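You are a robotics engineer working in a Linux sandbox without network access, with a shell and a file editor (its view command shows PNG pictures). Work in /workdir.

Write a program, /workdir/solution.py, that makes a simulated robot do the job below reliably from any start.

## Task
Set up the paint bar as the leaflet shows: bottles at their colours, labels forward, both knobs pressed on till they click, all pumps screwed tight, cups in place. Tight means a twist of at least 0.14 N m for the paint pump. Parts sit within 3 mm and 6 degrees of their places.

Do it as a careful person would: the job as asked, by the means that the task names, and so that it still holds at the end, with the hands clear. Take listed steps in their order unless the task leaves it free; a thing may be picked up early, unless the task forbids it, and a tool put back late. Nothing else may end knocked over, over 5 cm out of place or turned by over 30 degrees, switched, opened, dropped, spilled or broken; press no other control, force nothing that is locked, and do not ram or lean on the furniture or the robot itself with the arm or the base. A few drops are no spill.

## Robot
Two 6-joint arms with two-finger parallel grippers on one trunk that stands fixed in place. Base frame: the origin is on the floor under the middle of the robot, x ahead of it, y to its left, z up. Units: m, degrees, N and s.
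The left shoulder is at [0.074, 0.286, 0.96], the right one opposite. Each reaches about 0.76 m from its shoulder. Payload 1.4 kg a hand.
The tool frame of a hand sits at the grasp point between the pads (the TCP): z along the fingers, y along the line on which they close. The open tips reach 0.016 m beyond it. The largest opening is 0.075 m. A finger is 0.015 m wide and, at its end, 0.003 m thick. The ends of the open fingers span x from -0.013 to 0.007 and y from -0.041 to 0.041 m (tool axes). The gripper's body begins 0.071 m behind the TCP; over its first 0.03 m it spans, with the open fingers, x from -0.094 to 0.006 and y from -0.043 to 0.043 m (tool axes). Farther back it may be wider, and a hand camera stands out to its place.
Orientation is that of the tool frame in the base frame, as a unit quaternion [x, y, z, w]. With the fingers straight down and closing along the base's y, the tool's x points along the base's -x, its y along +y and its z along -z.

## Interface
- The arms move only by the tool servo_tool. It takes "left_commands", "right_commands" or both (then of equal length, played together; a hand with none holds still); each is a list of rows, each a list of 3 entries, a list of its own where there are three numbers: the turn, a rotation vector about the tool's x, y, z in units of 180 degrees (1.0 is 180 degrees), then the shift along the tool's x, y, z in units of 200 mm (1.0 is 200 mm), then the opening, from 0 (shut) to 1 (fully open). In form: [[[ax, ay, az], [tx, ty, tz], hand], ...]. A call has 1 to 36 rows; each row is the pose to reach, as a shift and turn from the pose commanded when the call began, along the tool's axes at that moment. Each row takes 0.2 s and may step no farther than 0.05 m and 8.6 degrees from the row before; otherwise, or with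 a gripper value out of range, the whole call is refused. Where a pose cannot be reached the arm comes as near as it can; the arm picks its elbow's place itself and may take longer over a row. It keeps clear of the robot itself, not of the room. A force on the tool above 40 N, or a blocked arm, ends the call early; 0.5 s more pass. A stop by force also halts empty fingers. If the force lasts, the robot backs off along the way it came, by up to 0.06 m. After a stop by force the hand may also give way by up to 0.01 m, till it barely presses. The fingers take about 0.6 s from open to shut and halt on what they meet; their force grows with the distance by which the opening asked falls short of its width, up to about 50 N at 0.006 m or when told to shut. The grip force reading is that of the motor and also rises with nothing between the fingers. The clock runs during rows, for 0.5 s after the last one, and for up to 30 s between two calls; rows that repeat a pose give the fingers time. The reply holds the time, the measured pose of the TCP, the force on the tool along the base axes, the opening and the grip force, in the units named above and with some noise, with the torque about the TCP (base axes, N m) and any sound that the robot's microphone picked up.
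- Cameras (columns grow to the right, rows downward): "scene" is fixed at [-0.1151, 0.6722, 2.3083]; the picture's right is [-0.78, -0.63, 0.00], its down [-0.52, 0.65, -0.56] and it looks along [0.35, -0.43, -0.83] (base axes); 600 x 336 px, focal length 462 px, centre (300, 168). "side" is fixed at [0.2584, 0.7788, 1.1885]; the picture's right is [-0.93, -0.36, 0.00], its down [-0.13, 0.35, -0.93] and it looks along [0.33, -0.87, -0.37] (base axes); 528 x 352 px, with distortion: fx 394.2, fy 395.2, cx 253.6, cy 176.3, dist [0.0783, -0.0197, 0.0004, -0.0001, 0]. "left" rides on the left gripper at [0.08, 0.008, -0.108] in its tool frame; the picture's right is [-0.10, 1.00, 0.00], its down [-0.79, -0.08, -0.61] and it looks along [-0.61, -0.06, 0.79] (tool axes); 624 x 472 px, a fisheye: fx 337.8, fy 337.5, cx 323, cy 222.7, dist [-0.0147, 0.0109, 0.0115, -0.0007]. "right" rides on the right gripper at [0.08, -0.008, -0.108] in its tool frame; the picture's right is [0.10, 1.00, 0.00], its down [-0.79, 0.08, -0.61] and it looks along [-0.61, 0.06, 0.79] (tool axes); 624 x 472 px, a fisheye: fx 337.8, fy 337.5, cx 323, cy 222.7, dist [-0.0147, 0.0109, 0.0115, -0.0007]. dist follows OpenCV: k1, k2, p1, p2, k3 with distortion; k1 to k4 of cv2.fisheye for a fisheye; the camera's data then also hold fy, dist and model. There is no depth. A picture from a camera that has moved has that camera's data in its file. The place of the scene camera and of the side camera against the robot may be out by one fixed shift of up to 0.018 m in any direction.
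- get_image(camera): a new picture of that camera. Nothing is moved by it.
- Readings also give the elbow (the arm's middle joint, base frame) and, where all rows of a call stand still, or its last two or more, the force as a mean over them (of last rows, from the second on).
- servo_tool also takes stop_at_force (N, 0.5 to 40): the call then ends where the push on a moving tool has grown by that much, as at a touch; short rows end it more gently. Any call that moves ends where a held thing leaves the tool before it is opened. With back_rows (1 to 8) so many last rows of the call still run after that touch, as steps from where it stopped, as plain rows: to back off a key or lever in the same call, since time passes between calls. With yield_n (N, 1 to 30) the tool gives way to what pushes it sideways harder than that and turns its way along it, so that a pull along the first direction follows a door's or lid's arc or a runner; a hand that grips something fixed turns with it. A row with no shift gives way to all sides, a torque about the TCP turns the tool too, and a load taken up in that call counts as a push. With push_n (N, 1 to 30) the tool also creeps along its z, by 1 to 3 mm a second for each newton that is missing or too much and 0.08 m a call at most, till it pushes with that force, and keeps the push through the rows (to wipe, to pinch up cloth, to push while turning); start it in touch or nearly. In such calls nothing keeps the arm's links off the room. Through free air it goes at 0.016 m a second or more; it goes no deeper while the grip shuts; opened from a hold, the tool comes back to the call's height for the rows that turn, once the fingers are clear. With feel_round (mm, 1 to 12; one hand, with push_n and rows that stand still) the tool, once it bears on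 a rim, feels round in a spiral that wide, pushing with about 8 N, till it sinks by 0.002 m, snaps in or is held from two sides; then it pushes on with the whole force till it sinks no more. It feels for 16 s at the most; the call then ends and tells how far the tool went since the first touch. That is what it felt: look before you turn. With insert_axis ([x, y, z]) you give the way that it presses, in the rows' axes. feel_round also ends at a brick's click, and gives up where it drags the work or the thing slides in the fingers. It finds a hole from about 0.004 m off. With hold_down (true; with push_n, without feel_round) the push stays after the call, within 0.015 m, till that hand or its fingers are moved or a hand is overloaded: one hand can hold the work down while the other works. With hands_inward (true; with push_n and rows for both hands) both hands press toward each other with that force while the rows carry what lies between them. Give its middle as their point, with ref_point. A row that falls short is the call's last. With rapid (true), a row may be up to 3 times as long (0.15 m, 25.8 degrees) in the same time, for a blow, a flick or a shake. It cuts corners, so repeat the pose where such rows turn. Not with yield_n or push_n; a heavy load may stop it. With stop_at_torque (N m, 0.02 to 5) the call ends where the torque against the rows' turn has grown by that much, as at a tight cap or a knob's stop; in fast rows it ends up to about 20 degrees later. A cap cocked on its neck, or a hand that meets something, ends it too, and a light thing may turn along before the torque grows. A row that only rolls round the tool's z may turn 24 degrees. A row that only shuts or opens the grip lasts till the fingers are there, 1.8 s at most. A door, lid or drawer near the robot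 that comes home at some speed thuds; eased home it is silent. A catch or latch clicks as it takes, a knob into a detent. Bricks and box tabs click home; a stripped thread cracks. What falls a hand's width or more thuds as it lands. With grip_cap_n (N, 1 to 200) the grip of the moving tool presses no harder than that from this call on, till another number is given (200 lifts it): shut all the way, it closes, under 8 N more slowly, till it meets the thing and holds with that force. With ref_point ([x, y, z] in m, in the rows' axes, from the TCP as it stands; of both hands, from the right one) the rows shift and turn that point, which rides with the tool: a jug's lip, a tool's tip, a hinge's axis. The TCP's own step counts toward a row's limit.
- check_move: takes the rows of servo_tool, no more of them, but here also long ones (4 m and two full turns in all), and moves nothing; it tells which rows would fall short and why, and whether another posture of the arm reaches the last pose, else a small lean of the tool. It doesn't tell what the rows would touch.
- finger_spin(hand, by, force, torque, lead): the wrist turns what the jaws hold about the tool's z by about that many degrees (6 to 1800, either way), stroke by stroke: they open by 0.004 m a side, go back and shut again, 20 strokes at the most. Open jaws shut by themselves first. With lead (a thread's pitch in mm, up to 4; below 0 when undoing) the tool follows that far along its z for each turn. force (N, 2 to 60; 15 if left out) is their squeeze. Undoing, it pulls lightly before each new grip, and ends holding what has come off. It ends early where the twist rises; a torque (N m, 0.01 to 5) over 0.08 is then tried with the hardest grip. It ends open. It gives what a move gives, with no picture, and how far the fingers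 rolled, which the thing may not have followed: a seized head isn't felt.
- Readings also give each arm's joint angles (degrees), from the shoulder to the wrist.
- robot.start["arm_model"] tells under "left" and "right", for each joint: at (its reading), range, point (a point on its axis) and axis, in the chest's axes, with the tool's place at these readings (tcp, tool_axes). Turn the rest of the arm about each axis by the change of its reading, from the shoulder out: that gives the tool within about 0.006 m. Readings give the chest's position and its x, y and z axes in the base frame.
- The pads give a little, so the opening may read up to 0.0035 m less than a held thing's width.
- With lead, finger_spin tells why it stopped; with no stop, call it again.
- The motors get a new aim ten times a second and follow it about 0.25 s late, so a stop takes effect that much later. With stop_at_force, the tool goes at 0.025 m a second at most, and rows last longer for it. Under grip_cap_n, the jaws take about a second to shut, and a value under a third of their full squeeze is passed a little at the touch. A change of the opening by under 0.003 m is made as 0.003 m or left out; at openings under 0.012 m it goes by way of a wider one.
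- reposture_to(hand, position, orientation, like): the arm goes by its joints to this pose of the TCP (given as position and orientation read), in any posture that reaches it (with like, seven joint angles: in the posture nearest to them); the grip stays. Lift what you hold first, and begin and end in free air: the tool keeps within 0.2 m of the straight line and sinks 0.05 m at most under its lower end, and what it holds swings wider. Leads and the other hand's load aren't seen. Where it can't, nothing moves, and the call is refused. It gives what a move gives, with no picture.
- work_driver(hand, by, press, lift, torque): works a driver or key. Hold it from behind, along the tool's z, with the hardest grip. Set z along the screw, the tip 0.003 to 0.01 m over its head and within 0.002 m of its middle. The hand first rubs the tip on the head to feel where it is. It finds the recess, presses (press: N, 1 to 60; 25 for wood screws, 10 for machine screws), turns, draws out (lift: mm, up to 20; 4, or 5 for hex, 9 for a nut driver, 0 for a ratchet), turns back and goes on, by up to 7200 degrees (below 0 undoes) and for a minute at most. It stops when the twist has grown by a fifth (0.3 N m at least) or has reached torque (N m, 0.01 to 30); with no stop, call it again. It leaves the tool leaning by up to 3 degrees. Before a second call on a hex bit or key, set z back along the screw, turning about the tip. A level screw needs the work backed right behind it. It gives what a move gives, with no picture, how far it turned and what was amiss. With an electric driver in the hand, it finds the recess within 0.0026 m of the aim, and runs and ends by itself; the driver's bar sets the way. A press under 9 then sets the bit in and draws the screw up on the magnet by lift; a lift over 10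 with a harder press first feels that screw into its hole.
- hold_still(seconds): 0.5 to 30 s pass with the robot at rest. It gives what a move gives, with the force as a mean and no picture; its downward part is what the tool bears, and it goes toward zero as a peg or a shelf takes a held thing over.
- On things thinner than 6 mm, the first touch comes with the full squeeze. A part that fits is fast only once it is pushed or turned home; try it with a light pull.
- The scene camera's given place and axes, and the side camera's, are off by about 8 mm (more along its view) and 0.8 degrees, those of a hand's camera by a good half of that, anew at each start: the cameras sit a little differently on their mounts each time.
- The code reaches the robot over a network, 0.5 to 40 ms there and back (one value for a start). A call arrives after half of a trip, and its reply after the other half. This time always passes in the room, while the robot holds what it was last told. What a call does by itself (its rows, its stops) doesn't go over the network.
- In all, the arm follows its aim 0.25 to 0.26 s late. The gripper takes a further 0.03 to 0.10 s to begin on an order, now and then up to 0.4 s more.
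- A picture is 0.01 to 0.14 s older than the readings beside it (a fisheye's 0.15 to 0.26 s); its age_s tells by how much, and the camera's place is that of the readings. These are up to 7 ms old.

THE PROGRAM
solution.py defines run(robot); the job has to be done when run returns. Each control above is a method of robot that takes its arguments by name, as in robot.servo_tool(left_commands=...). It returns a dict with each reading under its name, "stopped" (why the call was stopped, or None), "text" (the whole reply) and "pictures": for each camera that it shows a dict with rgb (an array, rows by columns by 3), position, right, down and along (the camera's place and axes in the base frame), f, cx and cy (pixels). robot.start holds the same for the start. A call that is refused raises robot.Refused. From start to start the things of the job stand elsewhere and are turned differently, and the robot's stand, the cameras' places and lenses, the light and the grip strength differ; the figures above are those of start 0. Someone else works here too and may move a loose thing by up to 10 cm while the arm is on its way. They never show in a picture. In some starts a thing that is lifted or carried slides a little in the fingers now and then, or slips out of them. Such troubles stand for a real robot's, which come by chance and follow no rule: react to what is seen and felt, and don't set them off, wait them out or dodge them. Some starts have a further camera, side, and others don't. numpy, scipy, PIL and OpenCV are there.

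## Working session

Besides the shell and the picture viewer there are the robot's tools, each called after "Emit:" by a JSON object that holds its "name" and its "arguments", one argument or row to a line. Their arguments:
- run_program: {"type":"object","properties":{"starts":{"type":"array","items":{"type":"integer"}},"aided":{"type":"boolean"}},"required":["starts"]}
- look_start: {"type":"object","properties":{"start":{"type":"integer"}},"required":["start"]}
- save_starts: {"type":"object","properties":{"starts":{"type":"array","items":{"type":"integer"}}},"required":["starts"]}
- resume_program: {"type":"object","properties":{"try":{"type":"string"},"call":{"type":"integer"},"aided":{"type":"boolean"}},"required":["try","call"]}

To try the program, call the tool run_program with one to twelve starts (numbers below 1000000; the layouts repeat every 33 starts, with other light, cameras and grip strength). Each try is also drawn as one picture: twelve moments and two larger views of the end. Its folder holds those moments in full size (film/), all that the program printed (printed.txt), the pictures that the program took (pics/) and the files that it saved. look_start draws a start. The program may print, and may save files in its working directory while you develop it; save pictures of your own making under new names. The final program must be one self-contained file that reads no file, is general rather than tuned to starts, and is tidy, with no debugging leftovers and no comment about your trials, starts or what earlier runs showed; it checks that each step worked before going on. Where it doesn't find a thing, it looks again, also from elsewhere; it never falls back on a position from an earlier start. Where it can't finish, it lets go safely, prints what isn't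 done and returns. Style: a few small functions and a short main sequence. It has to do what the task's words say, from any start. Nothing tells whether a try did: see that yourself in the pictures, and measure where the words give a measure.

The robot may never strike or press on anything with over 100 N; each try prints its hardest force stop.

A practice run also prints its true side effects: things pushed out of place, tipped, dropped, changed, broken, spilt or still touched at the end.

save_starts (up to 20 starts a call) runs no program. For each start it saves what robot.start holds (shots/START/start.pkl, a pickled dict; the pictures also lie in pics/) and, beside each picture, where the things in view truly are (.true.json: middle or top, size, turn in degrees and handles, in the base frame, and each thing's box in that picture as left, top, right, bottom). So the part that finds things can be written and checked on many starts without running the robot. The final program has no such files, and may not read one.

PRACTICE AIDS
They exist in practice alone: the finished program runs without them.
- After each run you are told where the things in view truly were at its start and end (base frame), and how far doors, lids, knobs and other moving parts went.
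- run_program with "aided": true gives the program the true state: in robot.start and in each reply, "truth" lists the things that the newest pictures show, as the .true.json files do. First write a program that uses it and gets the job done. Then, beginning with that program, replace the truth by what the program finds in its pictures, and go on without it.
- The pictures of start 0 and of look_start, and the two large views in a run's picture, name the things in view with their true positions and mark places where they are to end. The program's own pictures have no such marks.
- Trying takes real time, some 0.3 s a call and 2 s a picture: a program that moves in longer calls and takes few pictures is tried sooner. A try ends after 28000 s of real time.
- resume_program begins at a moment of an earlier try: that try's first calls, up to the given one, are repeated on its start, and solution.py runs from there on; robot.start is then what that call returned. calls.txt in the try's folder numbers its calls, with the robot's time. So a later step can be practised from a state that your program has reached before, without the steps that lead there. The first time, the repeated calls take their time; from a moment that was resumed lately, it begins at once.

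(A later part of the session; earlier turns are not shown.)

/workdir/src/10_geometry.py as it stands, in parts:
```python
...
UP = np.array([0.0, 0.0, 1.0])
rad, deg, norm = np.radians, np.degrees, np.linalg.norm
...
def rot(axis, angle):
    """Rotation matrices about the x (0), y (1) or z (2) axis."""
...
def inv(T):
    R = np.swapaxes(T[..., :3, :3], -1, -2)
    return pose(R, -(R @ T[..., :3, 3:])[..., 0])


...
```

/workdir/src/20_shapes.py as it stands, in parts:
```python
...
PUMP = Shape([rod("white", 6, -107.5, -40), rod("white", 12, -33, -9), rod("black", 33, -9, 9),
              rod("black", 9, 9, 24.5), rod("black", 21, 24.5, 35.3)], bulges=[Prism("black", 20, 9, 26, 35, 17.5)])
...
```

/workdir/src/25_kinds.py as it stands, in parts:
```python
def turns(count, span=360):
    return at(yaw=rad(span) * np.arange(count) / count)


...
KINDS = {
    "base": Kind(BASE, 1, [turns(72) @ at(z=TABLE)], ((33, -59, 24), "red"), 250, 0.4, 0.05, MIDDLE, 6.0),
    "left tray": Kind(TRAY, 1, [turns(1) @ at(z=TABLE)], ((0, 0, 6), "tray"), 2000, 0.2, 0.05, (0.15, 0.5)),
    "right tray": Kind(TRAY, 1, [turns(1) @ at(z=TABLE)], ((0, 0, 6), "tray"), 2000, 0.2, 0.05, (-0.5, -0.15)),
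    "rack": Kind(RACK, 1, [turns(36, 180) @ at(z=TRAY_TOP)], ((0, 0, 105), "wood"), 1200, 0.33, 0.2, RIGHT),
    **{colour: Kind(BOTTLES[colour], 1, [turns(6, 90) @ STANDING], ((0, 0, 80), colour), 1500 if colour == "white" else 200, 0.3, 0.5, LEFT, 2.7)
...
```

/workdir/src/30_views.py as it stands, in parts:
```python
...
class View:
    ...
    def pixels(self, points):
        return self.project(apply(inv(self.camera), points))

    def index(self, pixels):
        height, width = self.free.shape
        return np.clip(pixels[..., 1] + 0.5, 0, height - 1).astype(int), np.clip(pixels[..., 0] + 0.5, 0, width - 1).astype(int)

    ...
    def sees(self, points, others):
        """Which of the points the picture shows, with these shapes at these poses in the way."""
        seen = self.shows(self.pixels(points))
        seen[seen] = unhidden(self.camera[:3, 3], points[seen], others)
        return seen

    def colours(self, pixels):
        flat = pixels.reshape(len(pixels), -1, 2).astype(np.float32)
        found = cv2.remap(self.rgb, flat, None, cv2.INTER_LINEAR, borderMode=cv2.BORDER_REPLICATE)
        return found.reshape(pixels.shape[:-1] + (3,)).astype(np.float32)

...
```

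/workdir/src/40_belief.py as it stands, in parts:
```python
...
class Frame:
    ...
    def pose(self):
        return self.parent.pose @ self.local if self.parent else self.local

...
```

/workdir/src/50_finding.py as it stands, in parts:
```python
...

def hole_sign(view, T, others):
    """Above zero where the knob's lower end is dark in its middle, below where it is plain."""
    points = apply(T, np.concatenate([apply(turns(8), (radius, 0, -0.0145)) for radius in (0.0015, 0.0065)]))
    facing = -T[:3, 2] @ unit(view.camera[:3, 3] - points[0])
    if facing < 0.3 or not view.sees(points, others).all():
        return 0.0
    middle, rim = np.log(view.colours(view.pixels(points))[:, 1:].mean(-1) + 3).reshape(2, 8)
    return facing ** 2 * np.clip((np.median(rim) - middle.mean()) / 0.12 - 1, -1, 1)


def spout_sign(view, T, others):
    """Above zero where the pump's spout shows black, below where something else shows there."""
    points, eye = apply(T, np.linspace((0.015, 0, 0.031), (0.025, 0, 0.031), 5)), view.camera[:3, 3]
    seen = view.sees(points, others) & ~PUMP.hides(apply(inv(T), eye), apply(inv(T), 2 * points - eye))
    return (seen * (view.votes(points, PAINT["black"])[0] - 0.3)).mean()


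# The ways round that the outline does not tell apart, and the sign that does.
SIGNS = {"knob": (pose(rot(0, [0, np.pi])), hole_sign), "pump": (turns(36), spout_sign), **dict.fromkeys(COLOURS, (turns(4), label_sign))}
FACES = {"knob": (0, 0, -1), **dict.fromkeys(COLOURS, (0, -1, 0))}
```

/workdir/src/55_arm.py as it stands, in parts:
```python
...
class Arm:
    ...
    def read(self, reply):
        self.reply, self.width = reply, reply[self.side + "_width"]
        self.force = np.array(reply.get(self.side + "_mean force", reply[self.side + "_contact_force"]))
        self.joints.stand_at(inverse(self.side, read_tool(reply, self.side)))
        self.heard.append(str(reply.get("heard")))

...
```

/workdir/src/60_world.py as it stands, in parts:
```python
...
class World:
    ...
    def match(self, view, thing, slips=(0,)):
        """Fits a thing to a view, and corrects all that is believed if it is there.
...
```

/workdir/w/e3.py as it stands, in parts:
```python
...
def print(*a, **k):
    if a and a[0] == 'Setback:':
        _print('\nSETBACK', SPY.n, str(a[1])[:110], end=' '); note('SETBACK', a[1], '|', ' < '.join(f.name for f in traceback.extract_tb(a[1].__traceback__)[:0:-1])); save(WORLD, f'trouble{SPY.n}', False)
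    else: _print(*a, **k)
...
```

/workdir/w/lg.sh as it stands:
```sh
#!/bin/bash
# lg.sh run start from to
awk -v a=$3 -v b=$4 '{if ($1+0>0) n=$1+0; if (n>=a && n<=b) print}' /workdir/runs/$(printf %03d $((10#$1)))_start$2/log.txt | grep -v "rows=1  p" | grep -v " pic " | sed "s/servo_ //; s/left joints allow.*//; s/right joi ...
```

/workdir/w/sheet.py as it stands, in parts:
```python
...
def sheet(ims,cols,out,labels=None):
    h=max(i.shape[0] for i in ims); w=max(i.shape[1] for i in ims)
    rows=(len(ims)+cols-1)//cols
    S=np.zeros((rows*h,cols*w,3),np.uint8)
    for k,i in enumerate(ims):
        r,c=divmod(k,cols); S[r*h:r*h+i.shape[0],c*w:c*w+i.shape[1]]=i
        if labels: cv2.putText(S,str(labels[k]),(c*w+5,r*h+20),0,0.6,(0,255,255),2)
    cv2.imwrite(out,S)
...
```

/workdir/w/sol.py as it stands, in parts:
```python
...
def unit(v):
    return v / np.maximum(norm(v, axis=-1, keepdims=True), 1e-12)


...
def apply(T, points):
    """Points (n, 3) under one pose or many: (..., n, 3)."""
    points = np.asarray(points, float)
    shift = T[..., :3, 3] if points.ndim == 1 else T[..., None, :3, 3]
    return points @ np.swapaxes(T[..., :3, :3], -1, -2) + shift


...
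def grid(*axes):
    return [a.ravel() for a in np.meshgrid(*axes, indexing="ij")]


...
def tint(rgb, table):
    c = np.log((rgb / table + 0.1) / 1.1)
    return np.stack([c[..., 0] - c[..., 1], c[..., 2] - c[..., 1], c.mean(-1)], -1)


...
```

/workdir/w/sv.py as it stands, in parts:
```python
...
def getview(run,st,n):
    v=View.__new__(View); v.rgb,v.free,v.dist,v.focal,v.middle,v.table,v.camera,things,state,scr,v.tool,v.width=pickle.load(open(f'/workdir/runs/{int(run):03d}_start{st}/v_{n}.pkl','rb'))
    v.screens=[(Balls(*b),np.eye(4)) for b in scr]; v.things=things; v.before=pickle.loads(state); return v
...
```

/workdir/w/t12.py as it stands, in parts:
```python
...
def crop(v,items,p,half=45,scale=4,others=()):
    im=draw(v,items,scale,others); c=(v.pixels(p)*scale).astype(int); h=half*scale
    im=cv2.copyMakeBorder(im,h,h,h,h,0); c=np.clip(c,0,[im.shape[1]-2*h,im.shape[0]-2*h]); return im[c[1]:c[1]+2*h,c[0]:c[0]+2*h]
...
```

```bash
cd /workdir/w; cat kn2.py; cat kn.py | head -20; ls ../runs | tr '\n' ' ' | cut -c1-900
```

```text
from sv import *
import glob,re
def corner_sign(view, T, others):
    sight = unit(apply(inv(T), view.camera[:3, 3]))
    radius, end, limb, spot = (a for a in grid([1], (-1, 1), (-1, 1), (-1, 0, 1)))
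    across = unit(np.cross(sight, UP))
    points = apply(T, np.outer(limb * (0.0084 + 0.0005 * spot), across) + np.outer(end * (0.0137 - 0.0005 * spot), UP))
    if not view.sees(points, [o for o in others]).all(): return 0.0
    teal = -tint(view.colours(view.pixels(points)), view.table)[:, 0]
    return teal.reshape(2,2,3).mean(-1), sight[2], norm(T[:3,3]-view.camera[:3,3])
for st,a,b in ((4,487,640),(17,352,620)):
  for line in open(f'/workdir/runs/016_start{st}/log.txt'):
    m=re.match(r'#  look (\d+) . (?:bas \S+ )?kno',line)
    if m and a<=int(m[1])<=b:
        v=getview(16,st,m[1]); ks=[T for nm,T in v.things if nm=='knob']; T=min(ks,key=lambda T:norm(T[:3,3]-v.camera[:3,3])+(1 if abs(T[2,3]-0.8815)<0.004 else 0))
        S=v.screens+[(KINDS[a].shape,b) for a,b in v.things if b is not T]; r=corner_sign(v,T,S)
        if r: print(st,m[1],r[0].ravel(),'diff %.2f'%(r[0][0].mean()-r[0][1].mean()),'facing %.2f d %.2f'%r[1:],'hole %.2f %.2f'%tuple(hole_sign(v,T@w,S) for w in SIGNS['knob'][0]))
from sv import *
ims=[];labels=[]
run,st=sys.argv[1:3]
for n in sys.argv[3:]:
    v=getview(run,st,n); ks=[T for nm,T in v.things if nm=='knob']; T=min(ks,key=lambda T:norm(T[:3,3]-v.camera[:3,3])+(1 if abs(T[2,3]-0.8815)<0.004 else 0))
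    c=v.pixels(T[:3,3]).astype(int); im=cv2.copyMakeBorder(v.rgb[...,::-1],50,50,50,50,0)[c[1]:c[1]+100,c[0]:c[0]+100]
    ims.append(cv2.resize(im,(300,300),interpolation=cv2.INTER_CUBIC)); S=v.screens+[(KINDS[a].shape,b) for a,b in v.things if b is not T]
    labels.append(n+''+' %.2f %.2f'%tuple(hole_sign(v,T@w,S) for w in SIGNS['knob'][0])+' f%.2f'%(-T[:3,2]@unit(v.camera[:3,3]-T[:3,3])))
sheet(ims,5,'/workdir/w/a.png',labels)
003_start0 004_start0 004_start13 004_start2 005_start0 006_start0 006_start13 006_start2 007_start0 007_start1 007_start13 007_start19 007_start22 007_start27 007_start3 007_start8 008_start0 008_start1 008_start2 009_start0 009_start13 009_start22 009_start27 010_start0 010_start13 010_start22 011_start0 011_start13 011_start22 012_start13 012_start22 013_start0 013_start13 013_start22 014_start11 014_start17 014_start4 015_start11 015_start17 015_start4 016_start11 016_start17 016_start4 017_start4 
```

```bash
cd /workdir; python - <<'E'
import re
s=open('src/50_finding.py').read()
a=s.index('def hole_sign'); b=s.index('def spout_sign')
s=s[:a]+'''def hole_sign(view, T, others):
    """Above zero where the knob's lower end is dark in its middle, below where it is plain."""
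    points = apply(T, np.concatenate([apply(turns(8), (radius, 0, -0.0145)) for radius in (0.0015, 0.0054)]))
    facing = -T[:3, 2] @ unit(view.camera[:3, 3] - points[0])
    if facing < 0.3 or not view.sees(points, others).all():
        return 0.0
    middle, rim = np.log(view.colours(view.pixels(points))[:, 1:].mean(-1) + 3).reshape(2, 8)
    return facing ** 2 * np.clip((np.median(rim) - middle.mean()) / 0.12 - 1, -1, 1)


def corner_sign(view, T, others):
    """Above zero where the knob's lower end fills the corners of its outline better than the upper one, which is chamfered."""
    sight = unit(apply(inv(T), view.camera[:3, 3]))
    end, limb, outward, along = grid((-1, 1), (-1, 1), (-0.003, 0, 0.003), (-0.0005, 0, 0.0005))
    points = apply(T, np.outer(limb * (0.0084 + outward + along), unit(np.cross(sight, UP))) + np.outer(end * (0.0137 + outward - along), UP))
    inner, corner, outer = np.moveaxis(tint(view.colours(view.pixels(points)), view.table)[:, 0].reshape(2, 2, 3, 3).mean(-1), -1, 0)
    usable = (view.sees(points, others).reshape(2, 2, 9).all(-1) & (outer - inner > 0.25)).all(0)
    fills = np.clip((outer - corner) / np.maximum(outer - inner, 0.25), 0, 1)
    return max(1 - 2 * sight[2] ** 2, 0) * np.clip((fills[0] - fills[1]) @ usable, -0.6, 0.6) / 2


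def end_sign(view, T, others):
    return (hole_sign(view, T, others) + corner_sign(view, T, others)) * min(0.22 / norm(view.camera[:3, 3] - T[:3, 3]), 1) ** 3


'''+s[b:]
s=s.replace('(pose(rot(0, [0, np.pi])), hole_sign)','(pose(rot(0, [0, np.pi])), end_sign)')
open('src/50_finding.py','w').write(s)
E
cat > w/kn3.py <<'E'
from sv import *
import re
for st,a,b in ((4,330,1150),(17,300,760),(11,575,740)):
  out=[]
  for line in open(f'/workdir/runs/016_start{st}/log.txt'):
    m=re.match(r'#  look (\d+) . (?:bas \S+ )?kno',line)
    if line.startswith('#  take knob'): out.append('\nT')
    if line.startswith('#  peck') and float(line.split()[-1])>4: out.append('IN')
    if m and a<=int(m[1])<=b:
        v=getview(16,st,m[1]); ks=[T for nm,T in v.things if nm=='knob']; T=min(ks,key=lambda T:norm(T[:3,3]-v.camera[:3,3])+(1 if abs(T[2,3]-0.8815)<0.004 else 0))
        S=v.screens+[(KINDS[a].shape,b) for a,b in v.things if b is not T]; c=corner_sign(v,T,S); h=[hole_sign(v,T@w,S) for w in SIGNS['knob'][0]]
        if abs(c)>0.01 or any(h): out.append('%s:%+.0f/%+.0f'%(m[1],200*c,100*(h[0]-h[1])))
  print(st,' '.join(out))
E
cd w; python kn3.py
```

```text
4 IN 426:-53/+0 
T 433:-0/+69 437:-0/+91 452:+29/+19 457:+22/+22 IN 477:+0/+56 480:+0/+77 492:-54/+0 496:-2/-11 
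T 500:-59/+0 504:-60/+0 518:-60/+0 521:-60/+0 
T 525:-60/+0 529:-60/+0 544:-60/+0 547:-41/-3 
T 551:-60/+0 555:-59/+0 575:+18/+0 
T 579:-56/+0 582:-53/+0 597:+1/-38 709:-2/+0 773:-54/+0 829:-24/+12 
T 833:-0/-66 836:-0/-70 851:-0/-60 857:-0/-54 899:-0/-52 914:-0/-60 970:+18/+28 
T 974:+15/+11 977:+32/+13 982:+0/+21 989:+0/+21 991:+0/+56 994:+0/+22 996:+0/+56 1000:+0/+23 1002:+0/+54 IN 1031:-0/+65 1091:+0/+36 
T IN IN IN IN
17 IN 300:+0/+62 
T 323:+6/+0 IN 357:-35/-5 360:+12/+10 419:-55/+0 
T 423:-60/+0 427:-60/+0 443:-60/+0 446:-60/+0 
T 450:-16/+0 454:-27/+0 469:-7/+0 472:-25/-22 476:-12/+13 480:-0/-62 482:-0/-61 
T 487:-38/+0 491:-45/+0 506:-60/+0 509:-0/+32 
T 513:-60/+0 517:-60/+0 533:-60/+0 591:-9/-22 594:+0/-63 
T 598:+0/+22 602:+0/+12 608:+0/+0 611:+0/-26 617:-0/-39 620:-6/-14 
T 624:+0/-59 627:+0/-68 632:+0/-71 635:+0/-72 641:+0/-70 644:-0/-63 
T 648:-0/+76 652:-0/+74 665:+0/+91 667:-0/+59 671:+0/+90 673:-0/+54 IN 681:+0/+84 683:+0/+65 687:+0/+68 694:+0/+66 697:+0/+62 IN IN IN IN IN IN IN IN
11 IN 581:+47/+0 
T 585:+41/+0 588:+23/+0 603:+28/+0 IN 652:-21/+24 
T 656:+35/-9 669:+0/+24 675:+23/+7 678:+41/+0 
T 682:-0/+51 686:-0/+31 701:-0/+60 707:-0/+56 IN 717:+0/+68 721:+0/+70 727:-0/+57 730:-0/+53 IN IN IN IN IN IN IN IN IN
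```

```bash
cd /workdir/w; cat > t46.py <<'E'
from sv import *
import re
ims=[];labels=[]
for line in open(f'/workdir/runs/016_start17/log.txt'):
    m=re.match(r'#  look (\d+) . (?:bas \S+ )?pum',line)
    if m and 1440<=int(m[1])<=1514:
        v=getview(16,17,m[1]); ks=[T for nm,T in v.things if nm=='pump']; T=min(ks,key=lambda T:norm(T[:3,3]-v.camera[:3,3])*0.1+(1 if abs(T[2,3]-0.88)<0.02 and T[1,3]>-0.11 else 0))
        S=v.screens+[(KINDS[a].shape,b) for a,b in v.things if b is not T]; s=np.array([spout_sign(v,T@w,S) for w in SIGNS['pump'][0]])
        ims.append(crop(v,[(PUMP,T,(0,255,0))],apply(T,(0,0,0.02)),55,2) if 0 else cv2.resize(cv2.copyMakeBorder(v.rgb[...,::-1],70,70,70,70,0)[int(np.clip(v.pixels(apply(T,(0,0,.02)))[1],0,470)):,int(np.clip(v.pixels(apply(T,(0,0,.02)))[0],0,620)):][:140,:140],(220,220)))
        labels.append('%s %.2f|%d %.2f'%(m[1],s[0],10*s.argmax(),s.max()))
sheet(ims,6,'/workdir/w/a.png',labels)
E
python t46.py
```

```text
(no output)
```

View /workdir/w/a.png

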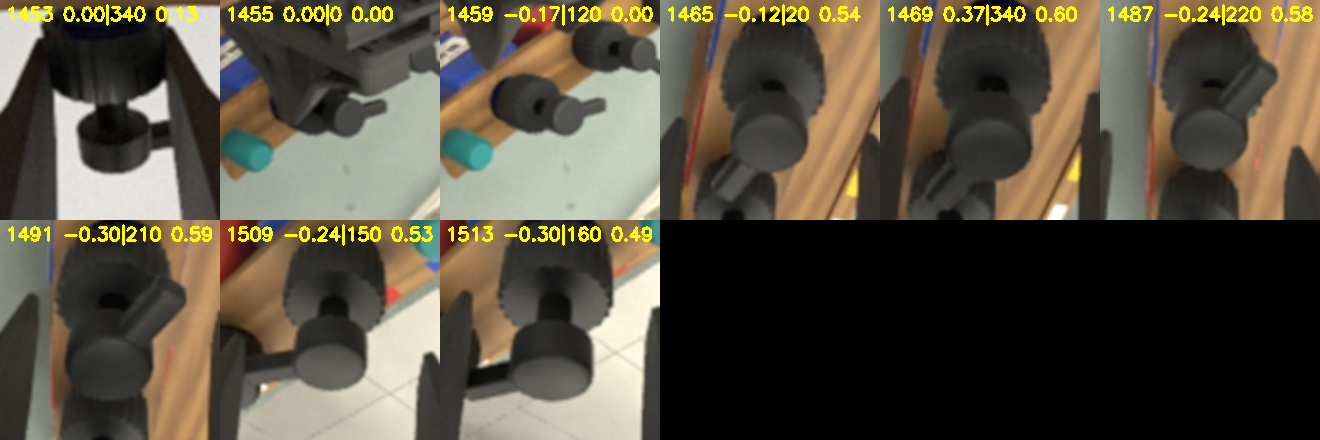

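```bash
cd /workdir; W=170 w/lg.sh 016 17 1458 1565 | grep -E "^#  ?(stroke|turned|done|sits)" | sed -e 's/twist//' -e 's/\] \[.*/]/' | awk '/turned/{printf "%s%s ", $3,$4; next} {print "\n" $0}' | grep .
```

```text
# sits -0.1
# stroke right 20 w 32.4 15.4 pump true [ 94. 32. 109.] yaw -110 tilt 1 z [0.777, 0.921] | mine [ 93. 32.5 108.9] yaw 160.0 tilt 0.0
30[0.04] 60[0.03] 90[0.03] 115[0.07] 140[0.07] 165[0.03] 190[0.02] 
# stroke right 19 w 32.4 14.5 pump true [104. 28. 107.] yaw 60 tilt 1 z [0.775, 0.919] | mine [102.2 26.4 107.4] yaw -50.0 tilt 0.1
30[0.0] 60[0.04] 90[0.04] 120[0.05] 150[0.04] 180[0.02] 
# stroke right 22 w 33.5 14.9 pump true [ 91. 34. 106.] yaw -109 tilt 2 z [0.774, 0.918] | mine [104.6 30.8 106.3] yaw 0.0 tilt 0.0
30[0.04] 60[0.03] 90[-0.02] 120[0.04] 150[-0.03] 180[0.03] 210[0.07] 
# stroke right 16 w 31.6 16.2 pump true [103. 27. 104.] yaw 56 tilt 1 z [0.772, 0.916] | mine [101.9 25.9 104.9] yaw -60.0 tilt 0.1
30[0.03] 60[-0.01] 90[0.06] 120[0.05] 150[0.11] 
# stroke right 22 w 34.3 14.6 pump true [ 94. 29. 103.] yaw -90 tilt 2 z [0.771, 0.916] | mine [102.7 35.3 103.3] yaw 50.0 tilt 0.0
30[0.21, 60[0.38, 
# done pump true [ 94. 33. 102.] yaw -112 tilt 0 z [0.771, 0.914] | mine [104.4 32.9 103.1] yaw 20.0 tilt 0.0
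```

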